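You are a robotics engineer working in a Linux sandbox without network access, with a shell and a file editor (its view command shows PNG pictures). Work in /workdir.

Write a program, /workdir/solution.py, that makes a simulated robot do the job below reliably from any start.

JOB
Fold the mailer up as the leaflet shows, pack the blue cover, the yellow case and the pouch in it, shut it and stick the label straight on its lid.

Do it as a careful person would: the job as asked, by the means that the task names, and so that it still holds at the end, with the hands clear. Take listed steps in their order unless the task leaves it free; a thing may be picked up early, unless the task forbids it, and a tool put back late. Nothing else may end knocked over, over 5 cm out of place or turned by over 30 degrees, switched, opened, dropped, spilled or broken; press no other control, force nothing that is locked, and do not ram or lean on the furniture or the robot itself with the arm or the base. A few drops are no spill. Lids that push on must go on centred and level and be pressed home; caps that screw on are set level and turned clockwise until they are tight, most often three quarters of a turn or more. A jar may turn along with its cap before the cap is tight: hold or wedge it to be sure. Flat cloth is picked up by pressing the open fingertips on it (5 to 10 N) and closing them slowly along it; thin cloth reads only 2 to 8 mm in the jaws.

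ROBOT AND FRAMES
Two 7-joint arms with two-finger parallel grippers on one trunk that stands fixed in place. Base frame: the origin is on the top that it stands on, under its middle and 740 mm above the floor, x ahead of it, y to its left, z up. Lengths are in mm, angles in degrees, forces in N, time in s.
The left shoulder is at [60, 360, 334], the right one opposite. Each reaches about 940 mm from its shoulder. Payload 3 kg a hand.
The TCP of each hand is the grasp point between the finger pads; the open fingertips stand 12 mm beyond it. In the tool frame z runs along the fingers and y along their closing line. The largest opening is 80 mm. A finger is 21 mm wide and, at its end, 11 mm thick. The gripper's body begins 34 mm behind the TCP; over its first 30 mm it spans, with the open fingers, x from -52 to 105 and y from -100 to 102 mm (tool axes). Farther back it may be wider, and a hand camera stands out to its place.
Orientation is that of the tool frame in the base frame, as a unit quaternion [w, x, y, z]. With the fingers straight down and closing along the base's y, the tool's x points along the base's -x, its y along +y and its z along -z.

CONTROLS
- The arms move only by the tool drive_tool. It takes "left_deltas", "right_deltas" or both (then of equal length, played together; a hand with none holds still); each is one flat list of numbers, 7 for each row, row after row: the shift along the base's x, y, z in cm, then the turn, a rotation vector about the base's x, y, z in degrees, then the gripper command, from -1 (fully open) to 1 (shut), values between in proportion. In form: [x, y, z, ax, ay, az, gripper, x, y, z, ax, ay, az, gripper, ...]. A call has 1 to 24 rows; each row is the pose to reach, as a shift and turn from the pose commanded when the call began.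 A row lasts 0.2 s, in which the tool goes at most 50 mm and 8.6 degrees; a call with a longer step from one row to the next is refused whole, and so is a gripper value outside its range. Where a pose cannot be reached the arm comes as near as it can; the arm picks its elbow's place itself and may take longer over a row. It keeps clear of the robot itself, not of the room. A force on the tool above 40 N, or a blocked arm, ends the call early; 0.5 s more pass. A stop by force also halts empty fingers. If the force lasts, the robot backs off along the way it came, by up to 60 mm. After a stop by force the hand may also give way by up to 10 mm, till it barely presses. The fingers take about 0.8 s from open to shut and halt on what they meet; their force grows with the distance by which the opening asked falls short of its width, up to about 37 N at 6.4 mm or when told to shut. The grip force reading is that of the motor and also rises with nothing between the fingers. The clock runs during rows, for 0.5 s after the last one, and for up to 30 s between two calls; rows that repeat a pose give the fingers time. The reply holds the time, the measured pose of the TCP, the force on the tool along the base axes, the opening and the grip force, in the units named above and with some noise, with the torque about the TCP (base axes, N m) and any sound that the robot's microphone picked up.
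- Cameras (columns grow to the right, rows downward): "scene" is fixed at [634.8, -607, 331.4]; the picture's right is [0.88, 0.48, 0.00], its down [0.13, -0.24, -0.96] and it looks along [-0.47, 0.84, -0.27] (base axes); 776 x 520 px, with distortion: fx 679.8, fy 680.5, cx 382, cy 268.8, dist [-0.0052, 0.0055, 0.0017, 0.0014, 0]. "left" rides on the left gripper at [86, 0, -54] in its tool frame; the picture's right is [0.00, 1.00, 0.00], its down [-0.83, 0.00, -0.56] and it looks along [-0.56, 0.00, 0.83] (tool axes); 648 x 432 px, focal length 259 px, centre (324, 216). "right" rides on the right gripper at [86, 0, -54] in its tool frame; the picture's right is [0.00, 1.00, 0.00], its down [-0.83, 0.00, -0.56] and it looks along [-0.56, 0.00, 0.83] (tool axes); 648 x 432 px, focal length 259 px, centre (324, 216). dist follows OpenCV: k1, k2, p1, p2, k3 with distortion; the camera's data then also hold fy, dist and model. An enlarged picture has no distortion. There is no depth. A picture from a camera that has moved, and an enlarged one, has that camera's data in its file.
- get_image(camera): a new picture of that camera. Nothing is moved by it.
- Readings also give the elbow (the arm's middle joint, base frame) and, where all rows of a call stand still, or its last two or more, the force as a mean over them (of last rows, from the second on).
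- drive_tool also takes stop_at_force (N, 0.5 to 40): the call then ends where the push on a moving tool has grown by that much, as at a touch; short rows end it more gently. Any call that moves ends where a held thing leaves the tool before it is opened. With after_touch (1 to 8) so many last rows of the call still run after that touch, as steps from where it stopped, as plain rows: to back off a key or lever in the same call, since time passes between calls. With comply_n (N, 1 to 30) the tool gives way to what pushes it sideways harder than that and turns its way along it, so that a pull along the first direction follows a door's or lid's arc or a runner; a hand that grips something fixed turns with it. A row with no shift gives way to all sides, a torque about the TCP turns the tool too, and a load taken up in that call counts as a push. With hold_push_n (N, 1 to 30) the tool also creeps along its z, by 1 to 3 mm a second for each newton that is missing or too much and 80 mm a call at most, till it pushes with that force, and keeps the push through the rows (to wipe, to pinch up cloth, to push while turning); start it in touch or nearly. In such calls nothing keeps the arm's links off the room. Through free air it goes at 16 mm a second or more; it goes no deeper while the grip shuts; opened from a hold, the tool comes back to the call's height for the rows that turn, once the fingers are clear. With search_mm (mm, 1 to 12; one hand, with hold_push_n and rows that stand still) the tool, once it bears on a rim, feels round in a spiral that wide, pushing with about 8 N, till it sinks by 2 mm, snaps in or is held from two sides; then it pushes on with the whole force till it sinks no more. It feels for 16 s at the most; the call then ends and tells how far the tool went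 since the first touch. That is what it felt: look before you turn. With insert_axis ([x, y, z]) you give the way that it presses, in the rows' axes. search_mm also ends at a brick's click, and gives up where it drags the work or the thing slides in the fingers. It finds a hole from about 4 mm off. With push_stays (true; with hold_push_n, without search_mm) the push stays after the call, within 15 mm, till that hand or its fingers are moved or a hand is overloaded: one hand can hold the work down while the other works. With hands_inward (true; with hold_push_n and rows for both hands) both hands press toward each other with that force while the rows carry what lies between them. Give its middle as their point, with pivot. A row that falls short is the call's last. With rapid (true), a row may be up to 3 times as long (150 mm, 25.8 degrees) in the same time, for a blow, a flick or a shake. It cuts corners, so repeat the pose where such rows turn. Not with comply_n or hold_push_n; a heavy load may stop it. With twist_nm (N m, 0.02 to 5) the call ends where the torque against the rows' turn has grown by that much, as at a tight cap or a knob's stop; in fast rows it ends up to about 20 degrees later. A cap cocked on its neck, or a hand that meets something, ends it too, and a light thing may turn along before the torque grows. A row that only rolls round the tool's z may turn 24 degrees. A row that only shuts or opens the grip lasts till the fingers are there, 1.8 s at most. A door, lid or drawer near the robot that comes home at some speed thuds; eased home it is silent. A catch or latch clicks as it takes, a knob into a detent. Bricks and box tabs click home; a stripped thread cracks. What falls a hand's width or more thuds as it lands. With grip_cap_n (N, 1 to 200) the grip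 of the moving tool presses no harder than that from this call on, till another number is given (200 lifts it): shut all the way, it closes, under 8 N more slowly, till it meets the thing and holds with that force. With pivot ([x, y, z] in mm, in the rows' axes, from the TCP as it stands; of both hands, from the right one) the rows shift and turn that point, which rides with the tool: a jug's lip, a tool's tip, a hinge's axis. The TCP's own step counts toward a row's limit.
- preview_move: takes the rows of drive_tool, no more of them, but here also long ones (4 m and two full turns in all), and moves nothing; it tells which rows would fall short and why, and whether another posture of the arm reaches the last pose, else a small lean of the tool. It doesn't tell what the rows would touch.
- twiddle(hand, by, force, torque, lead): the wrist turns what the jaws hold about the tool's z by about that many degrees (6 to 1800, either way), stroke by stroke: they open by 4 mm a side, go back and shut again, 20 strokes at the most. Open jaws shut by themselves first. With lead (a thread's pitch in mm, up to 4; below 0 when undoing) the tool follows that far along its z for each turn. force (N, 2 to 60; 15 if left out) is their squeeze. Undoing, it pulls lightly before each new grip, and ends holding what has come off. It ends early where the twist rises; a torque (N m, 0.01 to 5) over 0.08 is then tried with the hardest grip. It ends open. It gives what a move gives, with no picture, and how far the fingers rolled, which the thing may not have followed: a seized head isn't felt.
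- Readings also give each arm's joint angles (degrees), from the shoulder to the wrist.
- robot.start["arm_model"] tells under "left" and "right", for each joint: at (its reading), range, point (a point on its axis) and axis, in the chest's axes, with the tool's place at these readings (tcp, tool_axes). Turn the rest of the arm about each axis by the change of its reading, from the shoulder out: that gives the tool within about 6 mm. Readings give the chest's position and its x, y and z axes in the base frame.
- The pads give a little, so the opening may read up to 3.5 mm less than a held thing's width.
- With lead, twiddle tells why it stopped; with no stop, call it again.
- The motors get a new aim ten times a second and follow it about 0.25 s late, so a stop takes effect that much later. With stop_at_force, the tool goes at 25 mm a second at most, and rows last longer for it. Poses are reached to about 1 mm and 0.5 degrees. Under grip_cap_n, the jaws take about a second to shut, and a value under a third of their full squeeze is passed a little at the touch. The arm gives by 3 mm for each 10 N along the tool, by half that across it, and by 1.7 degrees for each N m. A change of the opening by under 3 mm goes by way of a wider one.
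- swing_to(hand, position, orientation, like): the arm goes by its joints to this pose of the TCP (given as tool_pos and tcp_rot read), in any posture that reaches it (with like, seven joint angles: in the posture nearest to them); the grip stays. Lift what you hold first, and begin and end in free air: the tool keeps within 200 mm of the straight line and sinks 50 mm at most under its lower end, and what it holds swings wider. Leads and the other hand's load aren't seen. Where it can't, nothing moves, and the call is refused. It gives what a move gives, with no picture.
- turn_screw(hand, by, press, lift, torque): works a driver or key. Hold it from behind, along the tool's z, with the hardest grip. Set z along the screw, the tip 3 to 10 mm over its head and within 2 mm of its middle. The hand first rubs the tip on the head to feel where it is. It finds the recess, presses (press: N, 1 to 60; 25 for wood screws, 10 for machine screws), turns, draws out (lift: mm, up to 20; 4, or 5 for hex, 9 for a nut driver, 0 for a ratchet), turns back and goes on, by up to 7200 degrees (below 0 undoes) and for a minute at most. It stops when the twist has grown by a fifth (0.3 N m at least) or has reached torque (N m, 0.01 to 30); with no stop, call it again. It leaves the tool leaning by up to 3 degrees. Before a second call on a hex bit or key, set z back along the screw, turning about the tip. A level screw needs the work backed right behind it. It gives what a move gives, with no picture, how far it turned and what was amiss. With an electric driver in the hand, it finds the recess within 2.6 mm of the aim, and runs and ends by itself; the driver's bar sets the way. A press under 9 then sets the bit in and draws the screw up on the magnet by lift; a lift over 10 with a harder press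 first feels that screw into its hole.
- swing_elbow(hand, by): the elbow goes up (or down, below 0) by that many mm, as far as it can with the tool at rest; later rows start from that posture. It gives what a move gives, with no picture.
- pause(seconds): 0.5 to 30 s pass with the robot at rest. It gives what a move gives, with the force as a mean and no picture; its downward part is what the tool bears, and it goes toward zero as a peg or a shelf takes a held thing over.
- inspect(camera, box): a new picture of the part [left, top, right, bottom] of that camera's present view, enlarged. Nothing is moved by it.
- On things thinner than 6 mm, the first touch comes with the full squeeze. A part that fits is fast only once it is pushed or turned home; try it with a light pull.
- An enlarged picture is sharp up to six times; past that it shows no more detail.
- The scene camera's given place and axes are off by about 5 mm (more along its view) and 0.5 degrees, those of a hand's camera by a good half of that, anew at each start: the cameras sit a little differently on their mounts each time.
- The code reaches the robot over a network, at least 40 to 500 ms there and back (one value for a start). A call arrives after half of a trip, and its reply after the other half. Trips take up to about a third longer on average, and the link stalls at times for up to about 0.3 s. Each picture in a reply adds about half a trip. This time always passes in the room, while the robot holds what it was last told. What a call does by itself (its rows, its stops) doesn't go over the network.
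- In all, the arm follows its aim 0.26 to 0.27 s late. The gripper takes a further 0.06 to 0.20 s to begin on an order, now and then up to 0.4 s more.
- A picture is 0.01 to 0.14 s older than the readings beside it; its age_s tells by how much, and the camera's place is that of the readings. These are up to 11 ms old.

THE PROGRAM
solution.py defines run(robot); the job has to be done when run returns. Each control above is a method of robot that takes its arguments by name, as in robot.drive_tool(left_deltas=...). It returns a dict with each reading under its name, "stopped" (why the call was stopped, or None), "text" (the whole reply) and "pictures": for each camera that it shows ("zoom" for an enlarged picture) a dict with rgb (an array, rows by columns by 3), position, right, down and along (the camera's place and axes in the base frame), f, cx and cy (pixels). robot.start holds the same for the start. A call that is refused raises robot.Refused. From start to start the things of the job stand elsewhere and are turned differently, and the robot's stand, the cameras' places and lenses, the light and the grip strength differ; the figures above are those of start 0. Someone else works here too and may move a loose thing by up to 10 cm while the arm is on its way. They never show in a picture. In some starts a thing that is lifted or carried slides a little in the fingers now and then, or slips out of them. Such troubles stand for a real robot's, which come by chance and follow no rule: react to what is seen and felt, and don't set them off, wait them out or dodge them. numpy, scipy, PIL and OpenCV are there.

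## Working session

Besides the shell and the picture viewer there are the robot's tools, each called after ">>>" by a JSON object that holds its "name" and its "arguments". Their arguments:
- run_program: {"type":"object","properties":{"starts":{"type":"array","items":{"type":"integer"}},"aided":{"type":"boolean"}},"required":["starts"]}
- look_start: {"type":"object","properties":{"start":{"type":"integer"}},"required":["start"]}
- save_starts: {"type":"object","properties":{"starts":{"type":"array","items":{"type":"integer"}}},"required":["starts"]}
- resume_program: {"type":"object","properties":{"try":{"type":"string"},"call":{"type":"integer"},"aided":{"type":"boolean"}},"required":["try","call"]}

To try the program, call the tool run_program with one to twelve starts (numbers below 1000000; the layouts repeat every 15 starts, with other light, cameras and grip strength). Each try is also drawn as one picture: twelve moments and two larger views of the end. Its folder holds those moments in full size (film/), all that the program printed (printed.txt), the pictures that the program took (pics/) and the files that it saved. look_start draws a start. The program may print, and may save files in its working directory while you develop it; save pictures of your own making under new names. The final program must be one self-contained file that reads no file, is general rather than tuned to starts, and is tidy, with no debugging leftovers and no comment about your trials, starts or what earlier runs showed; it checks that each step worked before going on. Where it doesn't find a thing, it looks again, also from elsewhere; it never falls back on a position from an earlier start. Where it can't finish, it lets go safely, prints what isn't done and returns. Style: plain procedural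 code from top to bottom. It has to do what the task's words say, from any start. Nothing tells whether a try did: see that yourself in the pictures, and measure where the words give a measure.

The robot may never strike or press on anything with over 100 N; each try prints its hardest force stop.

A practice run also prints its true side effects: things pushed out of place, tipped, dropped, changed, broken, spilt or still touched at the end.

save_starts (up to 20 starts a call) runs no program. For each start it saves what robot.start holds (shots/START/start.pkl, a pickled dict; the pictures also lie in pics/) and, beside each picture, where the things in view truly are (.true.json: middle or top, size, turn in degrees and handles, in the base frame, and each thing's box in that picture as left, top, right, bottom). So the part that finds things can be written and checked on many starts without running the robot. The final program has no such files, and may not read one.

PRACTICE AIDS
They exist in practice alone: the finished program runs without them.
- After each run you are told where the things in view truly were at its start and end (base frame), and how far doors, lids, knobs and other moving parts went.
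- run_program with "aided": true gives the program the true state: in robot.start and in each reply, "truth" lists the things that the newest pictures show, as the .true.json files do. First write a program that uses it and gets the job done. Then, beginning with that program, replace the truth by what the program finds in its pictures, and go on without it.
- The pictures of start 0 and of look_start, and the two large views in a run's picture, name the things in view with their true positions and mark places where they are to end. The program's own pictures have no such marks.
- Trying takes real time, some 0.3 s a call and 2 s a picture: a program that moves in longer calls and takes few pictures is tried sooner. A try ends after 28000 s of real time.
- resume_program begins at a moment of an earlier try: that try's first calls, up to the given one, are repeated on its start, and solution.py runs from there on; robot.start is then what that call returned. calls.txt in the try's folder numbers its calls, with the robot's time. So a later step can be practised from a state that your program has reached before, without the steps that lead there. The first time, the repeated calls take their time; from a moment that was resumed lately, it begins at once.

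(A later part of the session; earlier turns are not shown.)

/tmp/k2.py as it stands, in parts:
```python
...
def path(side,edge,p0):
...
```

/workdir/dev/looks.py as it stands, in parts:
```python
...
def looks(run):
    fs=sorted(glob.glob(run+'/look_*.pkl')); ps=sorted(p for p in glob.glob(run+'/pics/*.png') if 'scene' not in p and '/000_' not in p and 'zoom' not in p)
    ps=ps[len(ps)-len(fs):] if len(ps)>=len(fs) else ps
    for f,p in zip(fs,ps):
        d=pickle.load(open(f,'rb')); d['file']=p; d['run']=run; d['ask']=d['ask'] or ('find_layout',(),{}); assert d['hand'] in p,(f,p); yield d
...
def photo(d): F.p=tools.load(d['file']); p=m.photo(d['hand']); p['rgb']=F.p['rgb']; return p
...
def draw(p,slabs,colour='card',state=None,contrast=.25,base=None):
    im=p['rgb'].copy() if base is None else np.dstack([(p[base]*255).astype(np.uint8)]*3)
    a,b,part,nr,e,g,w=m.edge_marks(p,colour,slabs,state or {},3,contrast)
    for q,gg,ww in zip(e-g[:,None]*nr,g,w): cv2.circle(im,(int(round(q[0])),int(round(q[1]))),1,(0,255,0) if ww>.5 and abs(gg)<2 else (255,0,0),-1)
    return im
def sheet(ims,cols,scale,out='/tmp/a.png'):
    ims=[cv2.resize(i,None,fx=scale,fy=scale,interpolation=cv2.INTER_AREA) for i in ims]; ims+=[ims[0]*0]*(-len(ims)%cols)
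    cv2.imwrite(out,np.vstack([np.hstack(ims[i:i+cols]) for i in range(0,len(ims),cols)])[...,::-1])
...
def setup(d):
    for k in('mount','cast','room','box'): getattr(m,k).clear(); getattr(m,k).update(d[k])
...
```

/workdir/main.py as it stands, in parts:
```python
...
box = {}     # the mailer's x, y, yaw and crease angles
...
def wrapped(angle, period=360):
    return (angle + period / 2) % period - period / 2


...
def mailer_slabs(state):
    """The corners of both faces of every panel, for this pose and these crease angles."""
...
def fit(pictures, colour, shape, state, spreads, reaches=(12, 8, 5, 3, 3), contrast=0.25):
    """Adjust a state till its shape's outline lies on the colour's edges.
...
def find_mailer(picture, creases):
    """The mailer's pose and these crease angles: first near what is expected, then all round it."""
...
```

```bash
cd /workdir; sed 's/!STOP.*measured one/!STOP/' runs/067_start22/log.txt | grep -A34 'done fold_ears-1' | cut -c1-230; echo;  sed 's/!STOP.*measured one/!STOP/' runs/067_start23/log.txt | grep -A24 'done fold_ears1' | cut -c1-200
```

```text
# done fold_ears-1 from 87 t225 M397,258,118 f89 b79 lbe82 
[109 t229] fold_wall:921 |R 533,4,280 F0,0,0 w40.2   M397,258,118 f89 b78 l-13 lfe87 
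[110 t232] roll_wall:887 swing |R 550,-60,349 F-0,0,0 w40.2 q-24,7,58,111,-7,66,-54   M397,258,118 f89 b78 l-13 lfe87 
[111 t235] roll_wall:888 swing |R 561,-40,239 F-1,0,0 w40.2 q-46,62,82,115,-26,54,-165   M397,258,118 f89 b78 l-13 lfe87 
[112 t237] roll_wall:889 |R 536,5,-1 F0,-1,0 w50.1   M397,258,118 f89 b78 
[113 t239] roll_wall:890 |R 537,9,-43 F0,-0,-1 w50.1   M397,258,118 f89 b78 
[114 t240] roll_wall:891 |R 523,34,-42 F-0,-1,-0 w50.1   M397,258,118 f89 b78 
[115 t244] roll_wall:892 |R 455,159,79 F1,-2,0 w49.9   M396,258,118 f89 lfe92 lbe92 lw90 lr34 ll8 
[116 t246] roll_wall:894 |R 447,177,70 F1,-1,2 w50.2   M397,259,118 f89 lfe90 lbe93 lw90 lr44 ll38 
[117 t249] roll_wall:895 |R 443,182,40 F0,-2,1 w40.9   M397,259,118 f89 b76 lfe89 lbe92 lw90 lr46 ll95 
[118 t252] roll_wall:896 |R 447,177,40 F-2,-2,1 w27.3   M397,259,118 f89 b77 lfe89 lbe89 lw89 lr42 ll111 
[119 t255] slide:626 |L 410,322,50 F1,4,2 w2.5 |R 373,142,41 F-2,-3,0 w26.3   M358,238,95 f89 b78 lfe89 lbe90 lw89 lr42 ll112 
[120 t257] latch_wall:904 |R 374,142,36 F-1,-6,10 w26.2   M358,238,95 f89 b79 lfe90 lbe91 lw90 lr44 ll112 
[121 t261] latch_wall:907 |l F1,4,2 |R 374,134,36 F-1,-2,5 w8.8   M358,238,95 f89 b81 lfe90 lbe90 lw90 lr54 ll123 
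[122 t265] latch_wall:909 |l F0,4,2 |R 375,135,30 F-4,-11,27 w10.3   M358,238,95 f89 b82 lfe90 lbe90 lw90 lr68 ll109 
[123 t266] latch_wall:907 |R 375,135,30 F-1,-3,1 w8.8 !STOP   M357,239,95 f89 b83 lfe89 lbe89 lw90 lr72 ll107 
# PRINT Could not roll the left wall in: stopped in row 1 (right hand): the force on the tool passed its limit at 40 N (the readings are from after the stop); the commanded pose is now the measured one.
[124 t269] back_off:1259 |R 374,134,162 F-0,-0,-1 w39.9 !REACH q16,26,43,119,-25,44,-111 right hand out of reach, approached as far as the arm can: row 7 (row 7: the arm would meet the other arm; short by 3.0    M358,239,95 f89 lf
# PRINT The right hand could not back off: the hand cannot reach its place.
[125 t271] fold_wall:921 |R 384,-50,278 F0,-2,-0 w39.9   M357,238,95 f89 b76 l-14 lfe87 
[126 t273] slide:626 |L 414,353,50 F1,0,0 w2.6   M398,255,118 f88 b74 l-14 lfe87 
[127 t274] present:663 |L 414,350,50 F-2,2,14 w2.4   M399,252,118 tilt1 f89 b74 l-14 lfe87 
[128 t275] present:663 |L 414,349,50 F0,2,5 w2.4   M399,251,118 f89 b74 l-14 lfe87 
[129 t279] roll_wall:887 swing |l F-0,2,6 |R 550,-60,350 F0,0,-0 w39.9 q-26,7,59,111,-7,65,-54   M399,250,118 f89 b74 l-14 lfe87 
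[130 t282] roll_wall:888 swing |l F-1,0,6 |R 564,-44,239 F-0,1,0 w39.9 q-47,62,82,114,-26,55,-165   M399,250,118 f88 b74 l-14 lfe87 
[131 t284] roll_wall:889 |l F1,1,5 |R 540,1,-0 F-0,0,0 w49.5   M399,251,118 f89 b74 lw50 lr37 ll71 
[132 t286] roll_wall:890 |l F-1,1,6 |R 538,5,-44 F0,0,0 w49.5   M399,251,118 f89 b74 lw50 lr37 
[133 t287] roll_wall:891 |R 525,30,-42 F-1,0,-1 w49.5   M399,251,118 f89 b74 lfe87 lw50 lr37 
[134 t291] roll_wall:892 |l F2,3,3 |R 465,152,87 F5,-6,16 w49.1   M397,253,118 tilt5 f92 lfe88 lbe95 lw65 lr67 ll37 
[135 t293] roll_wall:894 |l F3,3,3 |R 457,172,85 F7,-4,27 w48.5   M396,253,119 tilt8 f92 lfe89 lbe125 lw79 lr75 ll26 
[136 t296] roll_wall:895 |l F0,1,7 |R 450,187,76 F-0,0,6 w49.8 !STOP   M395,253,119 tilt7 f92 b81 lfe89 lbe87 lw79 lr68 ll35 
# PRINT Could not roll the left wall in: stopped in row 10 (right hand): the force on the tool passed its limit at 49 N (the readings are from after the stop); the commanded pose is now the measured one.
[137 t298] back_off:1259 |l F-1,-0,5 |R 452,180,127 F-1,1,0 w67.4 !REACH q16,43,42,101,-33,46,-136 right hand out of reach, approached as far as the arm can: row 5 (row 5: the arm would meet the other arm; short by 8.0    M396,253
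# PRINT The right hand could not back off: the hand cannot reach its place.
[138 t300] fold_wall:921 |l F-0,-1,4 |R 532,0,279 F0,-0,-0 w67.4   M396,253,118 tilt6 f92 b80 l-16 lfe89 

# done fold_ears1 from 115 t337 M303,139,56 f83 lfe89 lbe89 lw89 lr83 ll96 rfe85 
[145 t340] fold_wall:921 |L 465,376,281 F-0,-0,0 w40.0   M303,139,56 f83 b85 l-14 lfe89 lbe89 lw89 lr83 ll96 rfe85 
[146 t343] roll_wall:888 swing |L 524,400,239 F-1,1,0 w40.0 q14,12,-30,119,29,86,-64   M303,139,56 f83 b85 l-14 lfe89 lbe89 lw89 lr83 ll96 rfe85 
[147 t346] roll_wall:889 |L 495,355,-6 F0,0,1 w49.7   M303,139,56 f83 b85 lfe89 lbe89 lw89 lr83 ll96 
[148 t347] roll_wall:890 |L 490,350,-50 F0,0,0 w49.7   M303,139,56 f83 b85 lfe89 lbe89 lw89 lr83 ll96 
[149 t348] roll_wall:891 |L 476,331,-48 F-0,0,1 w49.7   M303,139,56 f83 b85 lfe89 lbe89 lw89 lr83 ll96 
[150 t353] roll_wall:892 |L 398,215,81 F2,2,-0 w49.7   M303,138,56 tilt1 f83 lfe89 lw89 lr83 ll96 rfe90 rbe90 rw90 rr26 rl13 
[151 t355] roll_wall:894 |L 386,199,72 F1,0,2 w49.5   M302,138,56 f83 lfe89 lw89 lr83 ll96 rfe90 rbe90 rw90 rr65 rl10 
[152 t358] roll_wall:895 |L 383,192,41 F-0,-1,1 w41.9   M304,138,56 f84 lfe89 lw89 lr82 ll96 rfe89 rbe89 rw90 rr89 rl48 
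[153 t360] roll_wall:896 |L 387,199,41 F0,0,-0 w23.7 (left tool)   M303,138,56 f84 lfe89 lw89 lr82 ll96 rfe89 rbe89 rw90 rr89 rl69 
[154 t361] roll_wall:896 |L 387,199,41 F-0,-0,0 w25.0   M303,138,56 f84 lfe89 lw89 lr82 ll96 rfe89 rbe89 rw89 rr89 rl67 
[155 t363] slide:626 |L 347,225,40 F-1,-1,1 w24.9 |R 278,58,48 F1,1,0 w2.5   M266,160,58 f84 lfe89 lw89 lr82 ll96 rfe89 rbe89 rw89 rr89 rl68 
[156 t365] latch_wall:904 |L 346,225,32 F-1,-0,8 w24.9   M266,160,58 f84 lfe89 lw89 lr82 ll96 rfe89 rbe89 rw89 rr89 rl72 
[157 t366] latch_wall:907 |L 349,228,34 F5,9,3 w9.3 |r F-3,-7,2 !STOP   M264,157,58 f83 lfe89 lw89 lr82 ll96 rfe89 rbe89 rw90 rr71 rl109 
# PRINT Could not roll the right wall in: stopped in row 1 (left hand): the force on the tool passed its limit at 40 N (the readings are from after the stop); the commanded pose is now the measured on
[158 t369] back_off:1259 |L 347,226,199 F0,-1,1 w39.7 !heard click, click   M265,160,58 f83 b85 lfe89 lbe89 lw89 lr82 ll96 rfe89 rr80 
[159 t371] fold_wall:921 |L 422,404,280 F-0,0,-0 w39.7   M265,160,58 f83 b85 l-15 lfe89 lbe89 lw89 lr82 ll96 rfe89 
[160 t373] slide:626 |R 312,38,48 F-0,0,0 w2.5   M304,140,55 f83 b85 l-15 lfe89 lbe89 lw89 lr82 ll96 rfe89 
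[161 t374] present:663 |R 313,39,48 F-3,-4,12 w2.5   M306,141,55 f83 b85 l-15 lfe89 lbe89 lw89 lr82 ll96 rfe89 
[162 t375] present:663 |R 312,39,48 F0,-1,1 w2.5   M305,141,55 f83 b85 l-15 lfe89 lbe89 lw89 lr82 ll96 rfe89 
[163 t376] present:663 |R 312,40,48 F-3,-6,19 w2.5   M305,142,55 f83 b85 l-15 lfe89 lbe89 lw89 lr82 ll96 rfe89 
[164 t378] present:663 |R 311,39,48 F0,0,1 w2.5   M304,142,55 f83 b85 l-15 lfe89 lbe89 lw89 lr82 ll96 rfe89 
[165 t380] roll_wall:888 swing |L 531,400,238 F0,-1,0 w39.7 q14,14,-30,117,30,86,-64   M304,142,55 f83 b85 l-15 lfe89 lbe89 lw89 lr82 ll96 rfe89 
[166 t382] roll_wall:889 |L 500,354,-6 F0,1,0 w49.9   M304,142,55 f83 b85 l-15 lfe89 lbe89 lw89 lr82 ll96 rfe89 
[167 t384] roll_wall:890 |L 496,351,-49 F0,1,0 w49.9   M304,142,55 f83 b85 l-15 lfe89 lbe89 lw89 lr82 ll96 rfe89 
```

```bash
cd /workdir; for s in 15 16 17 18 20 21 23 24 27 29; do echo "== $s"; grep -E 'latch_wall:90[79]|roll_wall:896' runs/067_start$s/log.txt | awk '{printf "%s ",$3; for(i=4;i<=NF;i++){ if($i ~ /^(F|w[0-9]|lr|ll|rr|rl|click|!)/) printf "%s ",$i}; print ""}' | sed 's/latch_wall://; s/roll_wall://' | awk '{ if (seen) {gsub(/ lr[0-9]+ ll[0-9]+/,"")}; if ($1=="896" && n++>0 && prev!="896") {seen=1; gsub(/ lr[0-9]+ ll[0-9]+/,""); printf "\n"}; prev=$1; printf "%s| ",$0} END{print ""}' | cut -c1-700; done
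```

```text
== 15
896 F-2,5,0 F0,-3,7 w28.6 lr37 ll112 | 907 F0,6,0 F0,-6,6 w9.3 lr52 ll124 | 909 F-4,-9,26 w9.9 lr55 ll122 | 907 F-2,-1,5 w8.4 lr58 ll121 | 909 F-3,-6,27 w9.8 lr68 ll110 | 907 F-1,2,8 w8.8 lr69 ll110 | 909 F-4,-5,28 w10.2 !heard click, click lr80 ll99 | 
896 F-0,-2,-0 w24.7 rr88 rl69 | 907 F1,1,3 w8.8 rr70 rl109 | 909 F-4,1,27 w9.8 rr69 rl109 | 907 F-1,0,8 w8.8 rr72 rl107 | 909 F-2,3,28 w9.2 !heard click, click rr85 rl94 | 
== 16
896 F-1,2,7 F-1,3,7 w31.2 lr36 ll109 | 907 F1,-1,9 F-0,5,6 w21.5 lr43 ll115 | 909 F0,1,9 F-4,-13,26 w14.3 lr56 ll115 | 907 F1,3,9 F1,-5,5 w9.1 lr57 ll121 | 909 F0,4,8 F-2,-8,27 w10.7 lr68 ll109 | 907 F1,3,7 F1,3,6 w9.2 lr69 ll110 | 909 F-0,3,8 F-1,-5,27 w10.4 !heard click, click lr80 ll99 | 
896 F-1,-2,0 w25.3 rr86 rl71 | 907 F2,2,11 w8.9 rr70 rl109 | 909 F-0,-0,28 w9.5 !heard click, click rr85 rl95 | 
== 17
896 F-3,4,-0 F0,-3,6 w26.6 lr42 ll109 | 907 F1,7,-0 F0,-6,5 w9.0 lr55 ll123 | 909 F0,5,-0 F-4,-12,27 w9.1 lr62 ll116 | 907 F1,0,4 w8.7 lr65 ll114 | 909 F-3,-7,27 w10.0 lr68 ll109 | 907 F-2,-2,13 w8.7 lr70 ll109 | 909 F-4,-5,28 w9.5 lr69 ll109 | 907 F-1,2,7 w8.6 lr70 ll109 | 909 F-4,-5,28 w9.7 !heard click, click lr81 ll99 | 
896 F-1,-2,1 w25.1 rr89 rl66 | 896 F-1,-1,1 w25.1 rr89 rl69 | 907 F-1,-1,5 w9.0 rr70 rl109 | 909 F-5,2,28 w9.4 !heard click, click rr83 rl97 | 
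== 18
896 F-2,6,9 w36.0 lr31 ll109 | 907 F0,-13,3 F-0,12,6 w26.0 lr38 ll114 | 909 F1,-5,1 F-4,-6,27 w19.0 lr49 ll114 | 907 F0,-2,8 w13.0 lr52 ll119 | 909 F-3,-8,28 w10.5 lr61 ll116 | 907 F0,2,6 w8.9 lr62 ll116 | 909 F-3,-4,27 w11.9 lr69 ll106 | 907 F1,2,7 w8.8 lr69 ll110 | 909 F-4,-6,28 w10.5 !heard click, click lr80 ll99 | 
896 F-1,-1,2 w33.5 rr87 rl60 | 896 F-0,-1,1 w25.5 rr88 rl69 | 907 F-4,-3,10 w9.2 rr71 rl108 | 909 F-3,1,27 w9.4 !heard click, click rr86 rl94 | 
== 20
896 F1,-2,6 w28.0 lr44 ll107 | 907 F-1,-1,6 w12.8 lr52 ll121 | 909 F-3,-10,27 w11.0 lr66 ll111 | 907 F0,4,2 F1,-2,6 w9.1 lr69 ll110 | 909 F-3,-7,28 w10.7 !heard click, click lr80 ll99 | 
896 F-2,-1,0 w25.1 rr88 rl69 | 907 F-4,-2,12 w15.3 F2,3,-0 rr74 rl96 | 909 F-2,-1,28 w14.2 rr71 rl101 | 907 F0,2,5 w9.0 F-2,-4,7 rr70 rl109 | 909 F-3,1,28 w10.2 !heard click, click rr85 rl94 | 
== 21
896 F-1,0,2 w27.6 lr54 ll99 | 896 F0,-3,5 w23.1 lr54 ll103 | 907 F-1,5,4 w8.6 lr60 ll118 | 909 F-4,-6,27 w9.8 lr68 ll110 | 907 F-2,-4,4 F2,-1,6 w9.1 lr70 ll109 | 909 F-5,-5,28 w9.8 !heard click, click lr80 ll99 | 
896 F1,5,3 w24.2 rr87 rl71 | 907 F-0,0,4 w8.7 rr70 rl109 | 909 F-4,2,28 w9.7 !heard click, click rr81 rl98 | 
== 23
896 F0,5,1 F-1,-2,5 w25.8 lr46 ll108 | 907 F0,3,8 F-1,1,5 w8.6 lr57 ll121 | 909 F1,3,7 F-4,-6,28 w10.1 lr68 ll109 | 907 F0,1,9 F0,4,5 w9.0 lr70 ll109 | 909 F1,1,7 F-4,-6,28 w10.0 !heard click, click lr80 ll99 | 
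896 F0,0,-0 w23.7 rr89 rl69 | 896 F-0,-0,0 w25.0 rr89 rl67 | 907 F5,9,3 w9.3 F-3,-7,2 !STOP rr71 rl109 | 
896 F-0,1,0 w25.3 rr81 rl98 | 907 F-1,0,8 w9.1 F-1,-4,-1 rr81 rl98 | 909 F-1,3,26 w9.9 rr83 rl97 | 
== 24
896 F2,-4,2 F-1,5,3 w32.7 lr37 ll110 | 907 F-1,3,5 w19.2 lr48 ll116 | 909 F-2,-9,27 w13.9 lr57 ll115 | 907 F0,-1,5 w8.7 lr59 ll119 | 909 F-2,-7,27 w11.1 lr68 ll108 | 907 F1,3,5 w9.1 lr69 ll110 | 909 F-3,-6,28 w10.6 !heard click, click lr80 ll99 | 
896 F-0,-1,0 w25.5 F-0,-0,8 rr88 rl70 | 907 F-2,-1,8 w9.4 F0,-0,5 rr68 rl110 | 909 F-3,0,28 w9.8 !heard click, click rr83 rl96 | 
== 27
896 F-0,3,3 w30.0 lr38 ll110 | 907 F1,-0,5 F-1,6,5 w17.8 lr48 ll117 | 909 F1,1,4 F-4,-12,27 w12.0 lr54 ll121 | 907 F1,4,6 F-1,1,5 w8.7 lr59 ll120 | 909 F1,3,4 F-4,-8,28 w9.6 lr71 ll108 | 907 F-1,1,7 F-0,2,3 w9.0 lr74 ll105 | 909 F0,0,4 F-5,-7,28 w10.3 !heard click, click lr81 ll98 | 
896 F-1,-3,0 w25.2 rr88 rl69 | 907 F-3,-2,10 w11.4 F1,-2,4 rr69 rl106 | 909 F-0,2,28 w10.2 rr69 rl108 | 907 F-2,2,6 w9.3 rr76 rl103 | 909 F-2,1,27 w9.6 !heard click, click rr82 rl97 | 
== 29
896 F1,-2,5 F-1,4,2 w28.6 lr42 ll109 | 907 F1,0,6 F-2,5,5 w18.8 lr50 ll115 | 909 F1,0,4 F-4,-11,27 w13.0 lr58 ll116 | 907 F0,2,5 F0,0,6 w8.7 lr62 ll117 | 909 F1,3,4 F-3,-8,26 w10.3 lr68 ll109 | 907 F-1,-2,6 w9.2 lr70 ll109 | 909 F0,2,3 F-3,-4,28 w10.5 !heard click, click lr80 ll99 | 
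896 F1,2,1 w25.3 rr87 rl68 | 907 F-3,-4,8 w9.7 rr69 rl109 | 909 F-1,-1,28 w9.7 !heard click, click rr85 rl94 | 
```

```bash
cd /workdir; cat dev/looks.py | head -60; python3 dev/looks.py 067_start17 375 385 414
```

```text
import pickle,glob,os,sys,json,numpy as np,cv2,importlib.util
sys.path.insert(0,'/workdir/dev'); import tools
spec=importlib.util.spec_from_file_location('m','/workdir/main.py'); m=importlib.util.module_from_spec(spec); spec.loader.exec_module(m)
def looks(run):
    fs=sorted(glob.glob(run+'/look_*.pkl')); ps=sorted(p for p in glob.glob(run+'/pics/*.png') if 'scene' not in p and '/000_' not in p and 'zoom' not in p)
    ps=ps[len(ps)-len(fs):] if len(ps)>=len(fs) else ps
    for f,p in zip(fs,ps):
        d=pickle.load(open(f,'rb')); d['file']=p; d['run']=run; d['ask']=d['ask'] or ('find_layout',(),{}); assert d['hand'] in p,(f,p); yield d
def pic(d): return {**tools.load(d['file']),'hand':d['hand']}
class Fake:
    def get_image(s,camera): return {'pictures':{camera:s.p}}
F=Fake(); m.link['robot']=F
def photo(d): F.p=tools.load(d['file']); p=m.photo(d['hand']); p['rgb']=F.p['rgb']; return p
def reset():
    m.cast.clear(); m.mount.update({(h,i):0. for h in('left','right') for i in range(6)}); m.box.clear(); m.box.update({n:0. for n in m.PANELS if n!='base'})
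def draw(p,slabs,colour='card',state=None,contrast=.25,base=None):
    im=p['rgb'].copy() if base is None else np.dstack([(p[base]*255).astype(np.uint8)]*3)
    a,b,part,nr,e,g,w=m.edge_marks(p,colour,slabs,state or {},3,contrast)
    for q,gg,ww in zip(e-g[:,None]*nr,g,w): cv2.circle(im,(int(round(q[0])),int(round(q[1]))),1,(0,255,0) if ww>.5 and abs(gg)<2 else (255,0,0),-1)
    return im
def sheet(ims,cols,scale,out='/tmp/a.png'):
    ims=[cv2.resize(i,None,fx=scale,fy=scale,interpolation=cv2.INTER_AREA) for i in ims]; ims+=[ims[0]*0]*(-len(ims)%cols)
    cv2.imwrite(out,np.vstack([np.hstack(ims[i:i+cols]) for i in range(0,len(ims),cols)])[...,::-1])
def calib(run):
    L=list(looks(run)); reset(); P=[photo(d) for d in L if d['step']=='survey']; m.find_blank(P); return L,P
def cached(run):
    f=run+'/calib.pkl'
    if not os.path.exists(f): calib(run); pickle.dump((dict(m.mount),dict(m.cast)),open(f,'wb'))
    reset(); a,b=pickle.load(open(f,'rb')); m.mount.update(a); m.cast.update(b); return list(looks(run))
def short(n): return ''.join(w[0] for w in n.split())+('g' if 'wing' in n else '')
def setup(d):
    for k in('mount','cast','room','box'): getattr(m,k).clear(); getattr(m,k).update(d[k])
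def scene_after(d):
    n=int(d['file'].split('/')[-1][:3]); return sorted(p for p in glob.glob(d['run']+'/pics/*scene.png') if int(p.split('/')[-1][:3])>n)[0]
def show(run,ns,scale=.8,scene=True):
    ims=[]
    for d in looks(glob.glob('/workdir/runs/'+run)[0]):
        if d['n'] in ns:
            ims.append(cv2.resize(cv2.imread(d['file'])[...,::-1],(648,432)))
            if scene: ims.append(cv2.resize(cv2.imread(scene_after(d))[...,::-1],(648,432)))
    sheet(ims,2,scale)
if __name__=='__main__': show(sys.argv[1],[int(a) for a in sys.argv[2:]])
```

View /tmp/a.png

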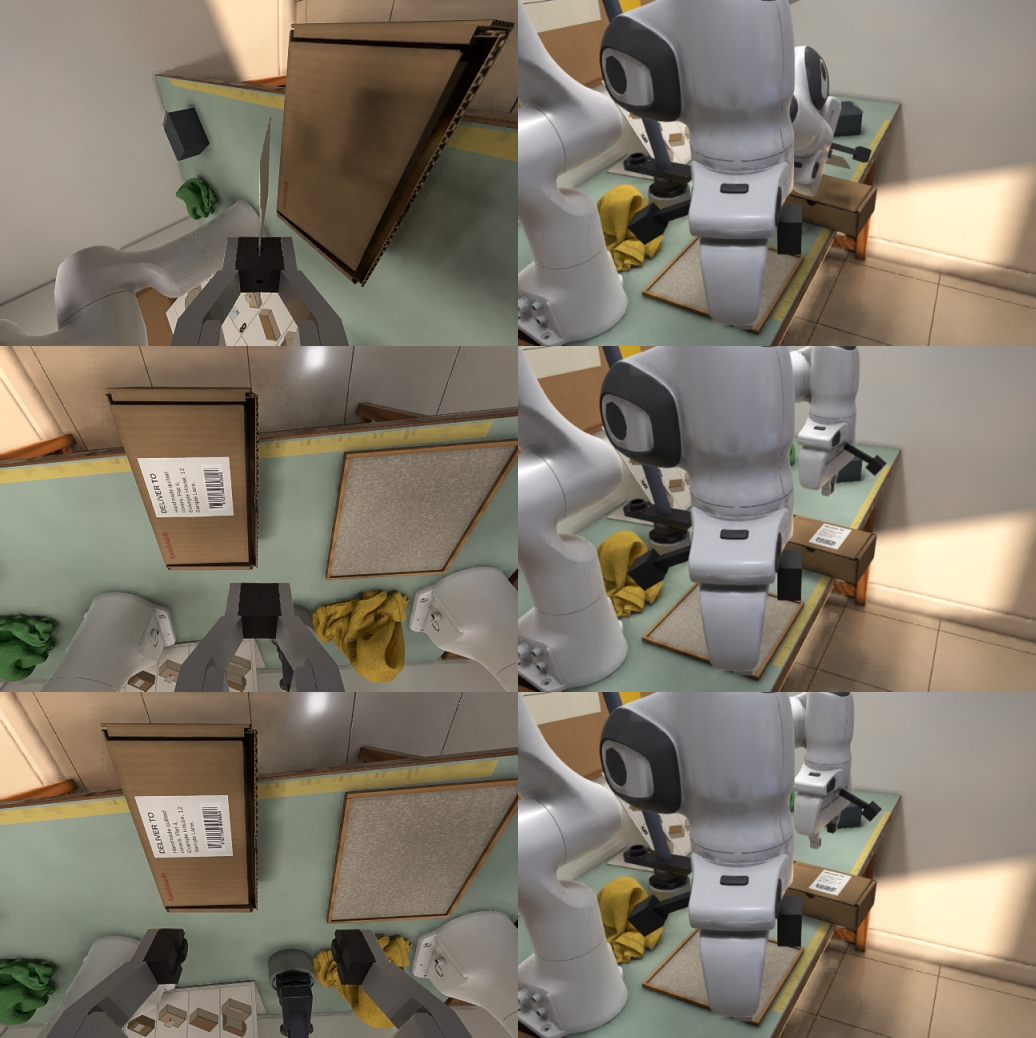

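```bash
cd /workdir; cat > /tmp/e2.py <<'E'
import sys,glob; sys.path.insert(0,'/workdir/dev')
import looks as L, numpy as np, cv2
m=L.m
ims=[]
for d in L.looks('/workdir/runs/067_start17'):
    if d['n'] in (375,385,414):
        L.setup(d); p=L.photo(d); t=d['true']
        sp={'x':2.5,'y':2.5,'yaw':1.2,**{n:1.5 for n in m.PANELS if n!='base' and m.box[n]}}
        a=m.fit([p],'card',m.mailer_slabs,m.box,sp); b=m.fit([p],'card',m.mailer_slabs,{**m.box,'x':t['x'],'y':t['y'],'yaw':t['yaw']},sp)
        print(d['n'],[round(m.box[k],1) for k in('x','y','yaw')],[t[k] for k in('x','y','yaw')],[[round(s[k],2) for k in('x','y','yaw','match','merit')] for s in(a,b)],d['found'])
        ims+=[L.draw(p,m.mailer_slabs({**m.box,**d['found']}),base='card'),L.draw(p,m.mailer_slabs(b),base='card')]
L.sheet(ims,2,.8)
E
python3 /tmp/e2.py
```

```text
375 [np.float64(351.3), np.float64(113.0), np.float64(-5.6)] [352.0, 112.0, -6.0] [[np.float64(351.65), np.float64(109.12), np.float64(-5.59), np.float64(0.57), np.float64(151.55)], [np.float64(351.69), np.float64(109.17), np.float64(-5.56), np.float64(0.6), np.float64(165.06)]] {'x': np.float64(346.3942753802149), 'y': np.float64(109.461742946283), 'yaw': np.float64(-5.4223963509307715)}
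385 [np.float64(346.4), np.float64(109.5), np.float64(-5.4)] [352.0, 106.0, -6.0] [[np.float64(336.83), np.float64(107.9), np.float64(-5.84), np.float64(0.59), np.float64(112.26)], [np.float64(351.47), np.float64(105.72), np.float64(-5.86), np.float64(0.6), np.float64(125.15)]] {'x': np.float64(336.8314562777861), 'y': np.float64(107.898650500652), 'yaw': np.float64(-5.838811216430757)}
414 [np.float64(336.8), np.float64(107.9), np.float64(-5.8)] [352.0, 106.0, -6.0] [[np.float64(339.15), np.float64(106.67), np.float64(-5.96), np.float64(0.61), np.float64(126.29)], [np.float64(351.83), np.float64(105.15), np.float64(-5.86), np.float64(0.59), np.float64(125.0)]] {'x': np.float64(339.1470331743729), 'y': np.float64(106.6736324680565), 'yaw': np.float64(-5.9623935407784145)}
```

View /tmp/a.png

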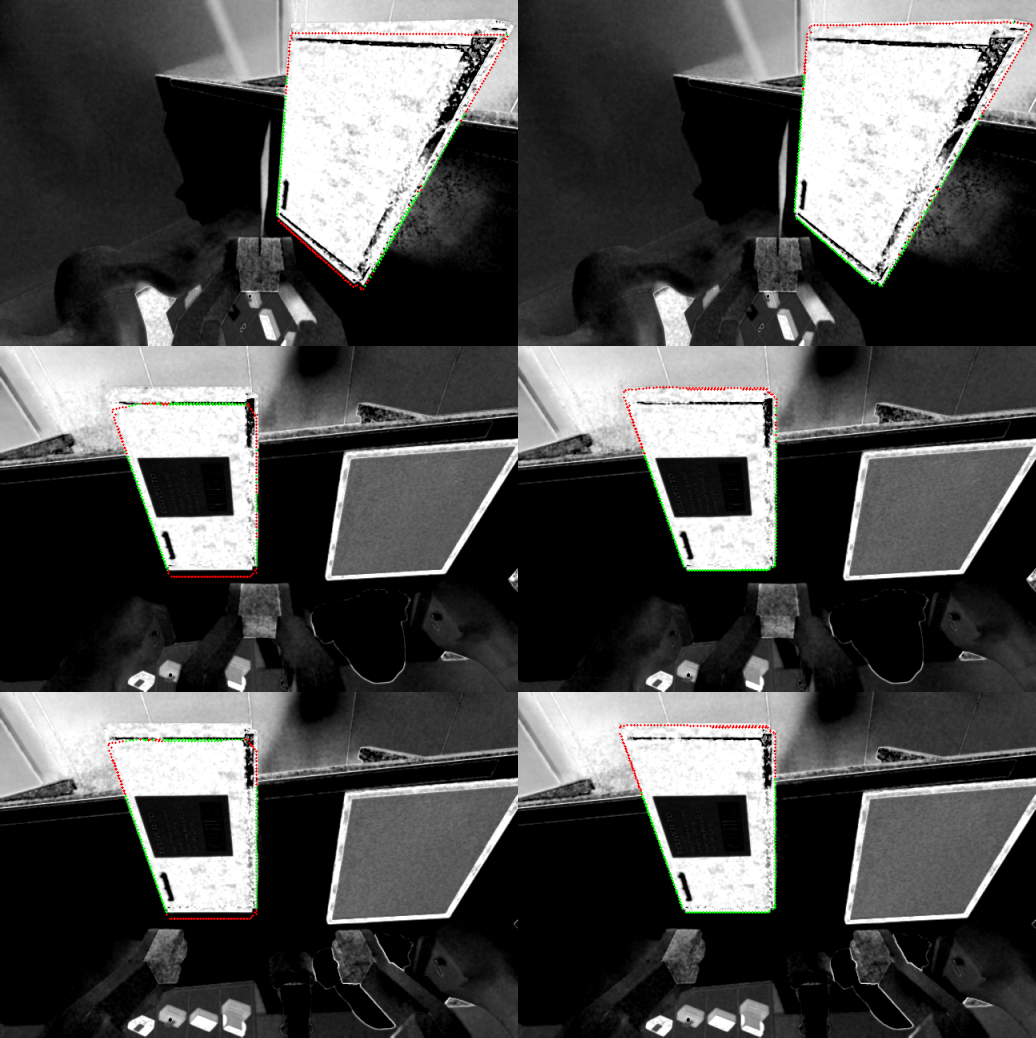

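```bash
cd /workdir; cat > dev/evalm.py <<'E'
import sys,glob,time; sys.path.insert(0,'/workdir/dev')
import looks as L, numpy as np, cv2
m=L.m
size=int(sys.argv[2]); E=[]
for run in sorted(glob.glob('/workdir/runs/'+sys.argv[1])):
    for d in L.looks(run):
        if d['ask'][0]!='find_mailer' or 'x' not in d['true']: continue
        L.setup(d); p=L.photo(d); t=d['true']
        if size: p['card']=cv2.morphologyEx(p['card'],cv2.MORPH_CLOSE,np.ones((size,size)))
        r=m.find_mailer(p,*d['ask'][1])
        if r is None: print(run[-7:],d['n'],d['where'],'NONE'); continue
        e=np.hypot(r['x']-t['x'],r['y']-t['y']); E.append(e)
        cr={k:round(r[k]-t[k]) for k in d['ask'][1][0] if k in t and abs(r[k]-t[k])>8}
        if e>3.2 or cr or abs(m.wrapped(r['yaw']-t['yaw']))>1.5: print(run[-7:],d['n'],d['where'],'%.1f %.1f %.1f'%(r['x']-t['x'],r['y']-t['y'],m.wrapped(r['yaw']-t['yaw'])),cr)
print(len(E),'mean %.2f p90 %.2f'%(np.mean(E),np.percentile(E,90)))
E
export OMP_NUM_THREADS=1; (timeout 560 python3 dev/evalm.py '067*' 0 > /tmp/ev0.txt 2>&1 &) ; timeout 560 python3 dev/evalm.py '067*' 7 > /tmp/ev7.txt 2>&1; sleep 5; cat /tmp/ev0.txt; echo; cat /tmp/ev7.txt
```

```text
start15 101 fold_ears:859 -1.0 2.5 0.2 {'left back ear': 8}
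start16 149 fold_ears:859 -0.5 1.0 0.1 {'right back ear': 12}
start16 343 shut_lid:1135 -1.6 2.0 0.1 {'lid': -9}
start16 373 press_label:1195 -0.1 3.4 -0.1 {}
start17 99 fold_ears:859 -3.3 3.5 0.4 {}
start17 123 fold_wall:928 NONE
start17 198 hold_front:648 3.7 -1.3 0.7 {}
start17 214 fold_wing:949 0.9 3.5 0.1 {}
start17 375 lay_label:1177 -5.6 -2.5 0.6 {}
start17 385 press_label:1195 -15.2 1.9 0.2 {}
start17 414 push_in:1208 -12.9 0.7 0.0 {}
start18 100 fold_ears:859 -1.6 1.5 -0.3 {'left back ear': 10}
start18 153 fold_ears:859 -0.4 -1.9 0.4 {'right back ear': 9}
start18 190 hold_front:648 3.1 -0.9 0.6 {}
start18 367 lay_label:1177 1.8 -2.8 0.8 {}
start20 147 fold_ears:859 0.0 -0.4 -0.3 {'right back ear': 8}
start21 99 fold_ears:859 -0.5 4.3 0.5 {}
start21 209 fold_wing:949 1.9 3.0 -0.3 {}
start21 380 press_label:1195 1.7 5.8 0.6 {}
start24 151 fold_ears:859 0.3 1.2 0.2 {'right back ear': 8}
start24 375 press_label:1195 -0.9 3.2 -0.5 {}
start27 152 fold_ears:859 -0.3 0.1 0.4 {'right back ear': 8}
start29 122 fold_wall:928 NONE
start29 153 fold_ears:859 -0.1 1.4 0.1 {'right back ear': 10}
382 mean 1.36 p90 2.29

start15 101 fold_ears:859 -1.0 2.5 0.2 {'left back ear': 8}
start16 149 fold_ears:859 -0.5 1.0 0.1 {'right back ear': 12}
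start16 343 shut_lid:1135 -1.6 1.9 0.0 {'lid': -9}
start16 373 press_label:1195 -0.2 3.3 -0.2 {}
start17 99 fold_ears:859 -3.5 3.4 0.4 {}
start17 123 fold_wall:928 NONE
start17 198 hold_front:648 3.9 -1.8 0.6 {}
start17 214 fold_wing:949 1.0 3.5 0.1 {}
start17 252 pack:1054 NONE
start17 414 push_in:1208 -6.0 -0.3 0.1 {}
start18 100 fold_ears:859 -1.7 1.6 -0.3 {'left back ear': 10}
start18 125 fold_wall:928 NONE
start18 153 fold_ears:859 -0.4 -1.9 0.5 {'right back ear': 9}
start18 190 hold_front:648 3.2 -1.1 0.4 {}
start18 367 lay_label:1177 1.8 -2.7 0.8 {}
start20 147 fold_ears:859 -0.0 -0.4 -0.3 {'right back ear': 8}
start21 99 fold_ears:859 -0.5 4.3 0.4 {}
start21 209 fold_wing:949 1.8 3.2 -0.3 {}
start24 151 fold_ears:859 0.3 1.2 0.2 {'right back ear': 8}
start24 375 press_label:1195 -1.0 3.3 -0.5 {}
start27 152 fold_ears:859 -0.1 -0.1 0.3 {'right back ear': 8}
start29 122 fold_wall:928 NONE
start29 153 fold_ears:859 -0.0 1.3 0.1 {'right back ear': 10}
380 mean 1.29 p90 2.28
```

```bash
cd /workdir; cat > /tmp/e3.py <<'E'
import sys,glob,time,collections; sys.path.insert(0,'/workdir/dev')
import looks as L, numpy as np, cv2
m=L.m; R=collections.defaultdict(list)
for run in sorted(glob.glob('/workdir/runs/067*')):
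    for d in L.looks(run):
        if d['ask'][0]!='find_mailer' or 'x' not in d['true']: continue
        L.setup(d); p=L.photo(d); t=d['true']; creases=d['ask'][1][0]
        spreads = {name: 12 if name in creases and name in m.MAIN_CREASES else 1.5 for name in m.PANELS if name != 'base' and (m.box[name] or name in creases)}
        s=m.fit([p],'card',m.mailer_slabs,m.box,{'x': 2.5, 'y': 2.5, 'yaw': 1.2, **spreads})
        R[d['step']+' '+d['where'].split(':')[0]+d['where'][-2:]].append((s['match'],run[-2:],s['merit']))
for k,v in R.items(): v.sort(); print(k,' '.join('%.2f(%s m%d)'%a for a in v[:3]),'med %.2f'%v[len(v)//2][0])
E
python3 /tmp/e3.py; python3 dev/looks.py 067_start17 123 252
```

```text
turn_blank watch_blank02 0.03(19 m-81) 0.51(29 m78) 0.54(21 m90) med 0.71
turn_blank pinch_corner41 0.64(29 m84) 0.66(18 m92) 0.68(17 m104) med 0.74
raise_back_wall raise_back_wall03 0.55(29 m112) 0.64(17 m152) 0.76(18 m203) med 0.85
raise_front_wall pinch_corner41 0.54(29 m107) 0.60(17 m136) 0.77(18 m207) med 0.83
raise_front_wall hold_front48 0.83(29 m169) 0.85(22 m172) 0.85(27 m179) med 0.86
fold_ears-1 fold_ears53 0.56(29 m109) 0.56(17 m109) 0.60(18 m127) med 0.70
fold_ears-1 fold_ears59 0.54(18 m110) 0.55(29 m114) 0.58(17 m141) med 0.69
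fold_wall-1 fold_wall28 0.41(17 m53) 0.42(29 m56) 0.43(18 m61) med 0.63
fold_ears1 hold_front48 0.71(17 m197) 0.72(15 m186) 0.73(29 m201) med 0.79
fold_ears1 fold_ears53 0.60(29 m132) 0.65(18 m156) 0.66(21 m162) med 0.70
fold_ears1 fold_ears59 0.59(17 m138) 0.60(27 m141) 0.61(29 m148) med 0.63
fold_wall1 fold_wall28 0.70(17 m93) 0.77(29 m120) 0.78(16 m127) med 0.81
fold_wing1 fold_wing38 0.75(18 m193) 0.75(29 m193) 0.76(17 m199) med 0.80
fold_wing1 fold_wing49 0.75(18 m199) 0.75(29 m199) 0.75(17 m206) med 0.82
fold_wing-1 hold_front48 0.57(24 m135) 0.59(29 m127) 0.60(16 m126) med 0.68
fold_wing-1 fold_wing38 0.57(17 m118) 0.61(29 m133) 0.64(18 m147) med 0.76
fold_wing-1 fold_wing49 0.58(17 m124) 0.62(18 m147) 0.64(29 m154) med 0.77
place_box place_box68 0.55(29 m104) 0.59(18 m120) 0.62(17 m114) med 0.82
packblue pack54 0.44(17 m62) 0.46(29 m68) 0.48(18 m77) med 0.72
packblue put_in35 0.82(17 m188) 0.84(18 m199) 0.88(29 m212) med 0.97
packyellow pack54 0.44(17 m64) 0.47(29 m71) 0.47(17 m71) med 0.73
packyellow put_in35 0.82(17 m190) 0.82(29 m190) 0.86(18 m205) med 0.96
packpouch pack54 0.46(17 m70) 0.49(29 m79) 0.49(18 m81) med 0.73
packpouch put_in35 0.80(17 m180) 0.83(29 m192) 0.86(18 m203) med 0.96
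crease_tuck look_at_lid69 0.50(29 m85) 0.68(17 m159) 0.71(29 m178) med 0.90
shut_lid look_at_lid69 0.50(29 m85) 0.67(17 m156) 0.80(16 m206) med 0.89
shut_lid shut_lid35 0.75(29 m191) 0.84(16 m235) 0.89(18 m253) med 0.93
lay_label lay_label77 0.57(17 m151) 0.65(18 m200) 0.67(29 m181) med 0.89
press_label press_label95 0.13(23 m-58) 0.59(17 m112) 0.62(18 m133) med 0.82
push_in push_in08 0.61(18 m128) 0.61(17 m126) 0.64(29 m134) med 0.89
final_check final_check19 0.96(20 m262) 0.97(18 m277) 0.97(21 m270) med 0.99
```

View /tmp/a.png

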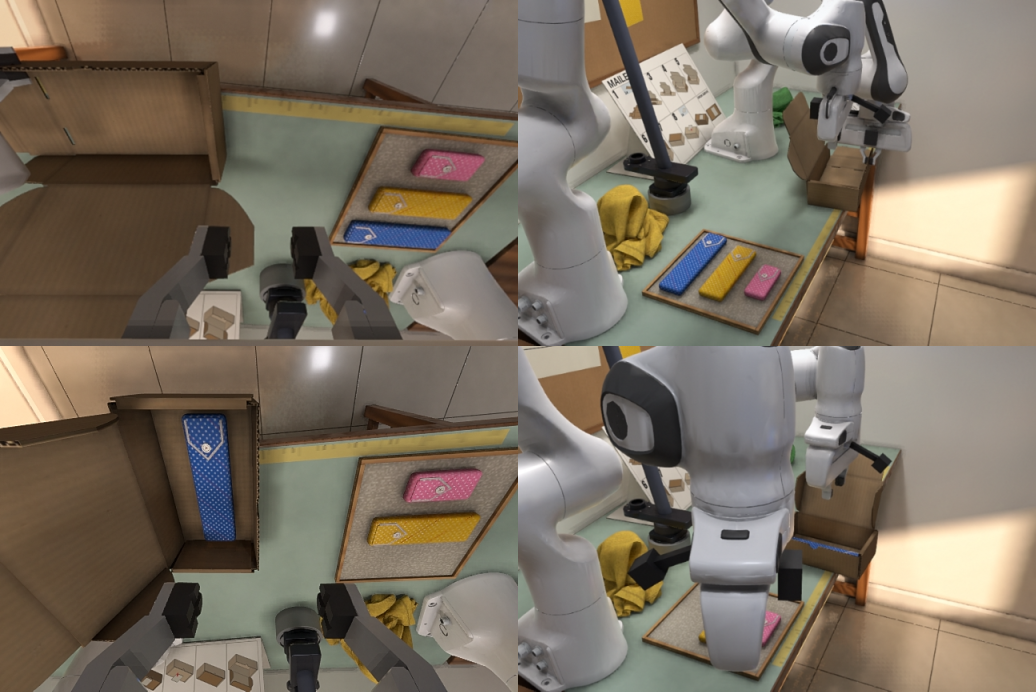

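```bash
cd /workdir; for s in 23 21 24; do grep -A14 'done take_label' runs/067_start$s/log.txt | sed 's/ f8[0-9] .*rl9[0-9]//' | tail -11| cut -c1-200; echo; done; grep -h 'done lay_label' runs/06[47]*/log.txt | sed 's/ f8[0-9] .*rl9[0-9]//' | awk '{print $7,$8,$9,$10}' | tr '\n' ';'; grep -B14 -A3 'not between' runs/067_start27/log.txt | sed 's/ f8[0-9] .*rl9[0-9]//' | cut -c1-160; grep -A12 'not between' runs/067_start27/log.txt | grep -i pouch
```

```text
#   seen 0.3s mailer x300.2(+0.2) y114.7(+0.7) yaw-4.4(-0.4)
[381 t784] lay_label:1179 |L 322,98,133 F-0,-0,-0 w0.1   M300,114,-4  blu(3,-5,11 y0 t0) lab(24,21,104 y0 t41)
[382 t789] lay_label:1180 |L 321,82,84 F-0,0,-0 w0.1   M300,113,-4  blu(3,-5,11 y0 t0) lab(24,13,75 y0 t0)
[383 t792] lay_label:1183 |L 321,106,94 F0,0,1 w0.1   M298,110,-5  blu(2,-5,11 y0 t0) lab(24,25,79 y0 t2)
[384 t793] lay_label:1184 |L 323,115,93 F-2,0,5 w18.3   M299,110,-4  blu(2,-4,11 y0 t0) lab(24,26,79 y0 t2)
[385 t794] lay_label:1185 |L 323,115,93 F-1,-0,5 w18.3 touch   M298,111,-4  blu(3,-5,11 y0 t0) lab(24,25,79 y0 t2)
[386 t798] lay_label:1187 |L 320,84,83 F-1,0,4 w80.1   M302,83,-13  blu(3,-4,11 y-1 t0) lab(24,11,67 y-1 t1)
[387 t800] lay_label:1189 |L 321,84,142 F1,-1,0 w80.1   M302,83,-13  blu(3,-4,11 y-1 t0) lab(24,11,67 y-1 t0)
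# done lay_label from 376 t800 M302,83,-13  blu(3,-4,11 y-1 t0) lab(24,11,67 y-1 t0)
[388 t801] press_label:1194 |L 335,42,221 F1,0,1 w0.0   M302,83,-13  blu(3,-4,11 y-1 t0) lab(24,11,67 y-1 t0)
[389] look left press_label:1195   M302,83,-13

#   seen 0.2s mailer x302.5(+0.5) y119.6(-1.4) yaw-5.4(-0.4)
[372 t726] lay_label:1179 |L 322,103,132 F0,0,-0 w0.0   M302,121,-5  lab(21,20,104 y-1 t41)
[373 t730] lay_label:1180 |L 322,85,83 F0,0,-0 w0.0   M301,120,-6  lab(23,10,74 y0 t2)
[374 t733] lay_label:1183 |L 324,109,95 F2,-1,0 w0.0   M302,117,-6  lab(22,21,79 y1 t2)
[375 t735] lay_label:1184 |L 324,120,93 F0,0,-0 w18.3   M301,116,-6  lab(22,21,79 y0 t2)
[376 t737] lay_label:1185 |L 324,119,79 F-0,0,1 w18.0 touch   M301,112,-7  lab(21,23,71 y0 t2)
[377 t741] lay_label:1187 |L 321,89,82 F-0,1,4 w80.1   M301,104,-8  lab(21,6,64 y1 t2)
[378 t743] lay_label:1189 |L 321,89,140 F1,-1,-1 w80.1   M301,104,-8  lab(21,6,64 y1 t2)
# done lay_label from 367 t743 M301,104,-8  lab(21,6,64 y1 t2)
[379 t744] press_label:1194 |L 334,46,220 F0,1,-0 w0.2   M301,104,-8  lab(21,6,64 y1 t2)
[380] look left press_label:1195   M301,104,-8

#   seen 0.3s mailer x300.6(-1.4) y111.9(-0.1) yaw-5.2(-0.2)
[367 t720] lay_label:1179 |L 322,95,131 F0,0,-0 w0.3   M302,112,-5  lab(22,18,104 y-1 t41)
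[368 t724] lay_label:1180 |L 320,78,83 F-0,0,-0 w0.3   M302,111,-5  lab(21,10,75 y-1 t1)
[369 t727] lay_label:1183 |L 321,103,95 F-0,1,0 w0.2   M301,109,-5  lab(21,23,80 y0 t2)
[370 t729] lay_label:1184 |L 323,112,92 F-0,0,-0 w18.2   M302,110,-4  lab(21,18,79 y0 t1)
[371 t731] lay_label:1185 |L 323,113,83 F-0,1,-1 w18.2 touch   M302,109,-4  lab(21,19,76 y0 t2)
[372 t734] lay_label:1187 |L 320,81,82 F0,1,5 w79.8   M302,104,-4  lab(21,4,64 y-1 t2)
[373 t736] lay_label:1189 |L 321,81,141 F1,1,0 w79.8   M302,104,-4  lab(21,4,64 y-1 t2)
# done lay_label from 362 t736 M302,104,-4  lab(21,4,64 y-1 t2)
[374 t737] press_label:1194 |L 335,37,218 F-1,-0,-0 w0.1   M302,104,-4  lab(21,4,64 y-1 t2)
[375] look left press_label:1195   M302,104,-4

M301,111,-5 lab(26,5,64 y0 t2);M304,110,-3 lab(23,7,64 y0 t2);M303,109,-5 lab(19,7,64 y0 t2);M305,115,-4 lab(20,8,65 y0 t3);M352,108,-6 lab(23,8,64 y1 t2);M300,107,-6 lab(22,8,64 y0 t2);M302,106,-7 lab(24,10,64 y0 t2);M302,104,-4 lab(21,7,64 y0 t2);M301,111,-4 lab(21,9,64 y0 t2);M302,114,-6 lab(25,6,64 y0 t2);M299,100,-2 blu(0,-4,11 y0 t0);M352,106,-6 lab(16,8,64 y1 t2);M298,103,-6 lab(22,9,64 y0 t2);M302,98,-7 lab(19,9,64 y0 t3);M301,104,-8 lab(21,6,64 y1 t2);M302,83,-13 blu(3,-4,11 y-1 t0);M302,104,-4 lab(21,4,64 y-1 t2);M301,122,-5 lab(24,6,65 y0 t2);M301,112,-5 lab(20,10,65 y-1 t2);#   seen 1.5s item pouch x167.6 y-225.4 z14.4 yaw-1.4 tilt0.1 match1.0 true [ 167. -226.   14.] y-1 t0
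[304] preview item_grip:1006 left hand would fall short: row 1, 2 (row 1: the arm would meet the other arm; short by 10.0 mm and 13.0 degrees; no clear posture 
[305] preview item_grip:1006 left hand would fall short: row 1, 2 (row 1: the arm would meet the robot's body; short by 24.0 mm and 89.0 degrees; no clear postu
[306] preview item_grip:1006 left hand would fall short: row 1, 2 (row 1: the arm would meet the robot's body; short by 2.0 mm and 6.0 degrees; no clear posture
[307] preview item_grip:1006 left hand would fall short: row 1, 2 (row 1: the arm would meet the other arm; short by 36.0 mm and 100.0 degrees; no clear posture
[308] preview item_grip:1006 left hand would fall short: row 1, 2 (row 1: the arm would meet the robot's body; short by 2.0 mm and 6.0 degrees; no clear posture
[309] preview item_grip:1006 left hand would fall short: row 1, 2 (row 1: the arm would meet the other arm; short by 36.0 mm and 100.0 degrees; no clear posture
[310] preview item_grip:1006 left hand would fall short: row 2 (row 2: the arm would meet the robot's body; short by 61.0 mm and 0.0 degrees; no clear posture r
[311] preview item_grip:1006 left hand would fall short: row 1, 2 (row 1: the arm would meet the other arm; short by 36.0 mm and 109.0 degrees; no clear posture
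[312] preview item_grip:1006 left hand would fall short: row 1, 2 (row 1: the arm would meet the robot's body; short by 5.0 mm and 19.0 degrees; no clear postur
[313] preview item_grip:1006 left hand would fall short: row 1, 2 (row 1: the arm would meet the other arm; short by 36.0 mm and 91.0 degrees; no clear posture 
[315 t599] pick:1023 |L 190,-225,57 F0,-0,-0 w69.9   M301,125,-5  blu(0,-5,11 y0 t0) yel(0,-3,27 y0 t0)
[316 t601] pick:1024 |L 189,-224,24 F-1,0,0 w69.9   M301,125,-5  blu(0,-5,11 y0 t0) yel(0,-3,27 y0 t0)
[317 t603] pick:1025 |L 188,-226,24 F1,0,1 w52.3   M301,125,-5  blu(0,-5,11 y0 t0) yel(0,-3,27 y0 t0)
# PRINT Could not pack the pouch: the pouch is not between the fingers.
[318 t605] back_off:1257 |L 189,-224,158 F-0,-0,0 w52.2   M301,125,-5 f83 lfe89 lbe89 lw89 lr82 ll96 rfe89 rr83  blu(0,-5,11 y0 t0) yel(0,-3,27 y0 t0)
[319 t607] put_in:1034 |L 288,-38,159 F-1,0,0 w52.2   M301,125,-5  blu(0,-5,11 y0 t0) yel(0,-3,27 y0 t0)
[320] look left put_in:1035   M301,125,-5
# PRINT Could not pack the pouch: the pouch is not between the fingers.
#   seen 0.5s item_in_hand pouch x-22.6 y-9.3 z9.6 yaw24.1 tilt-0.2 match0.7 true [-23.3  -9.   10.8]
```

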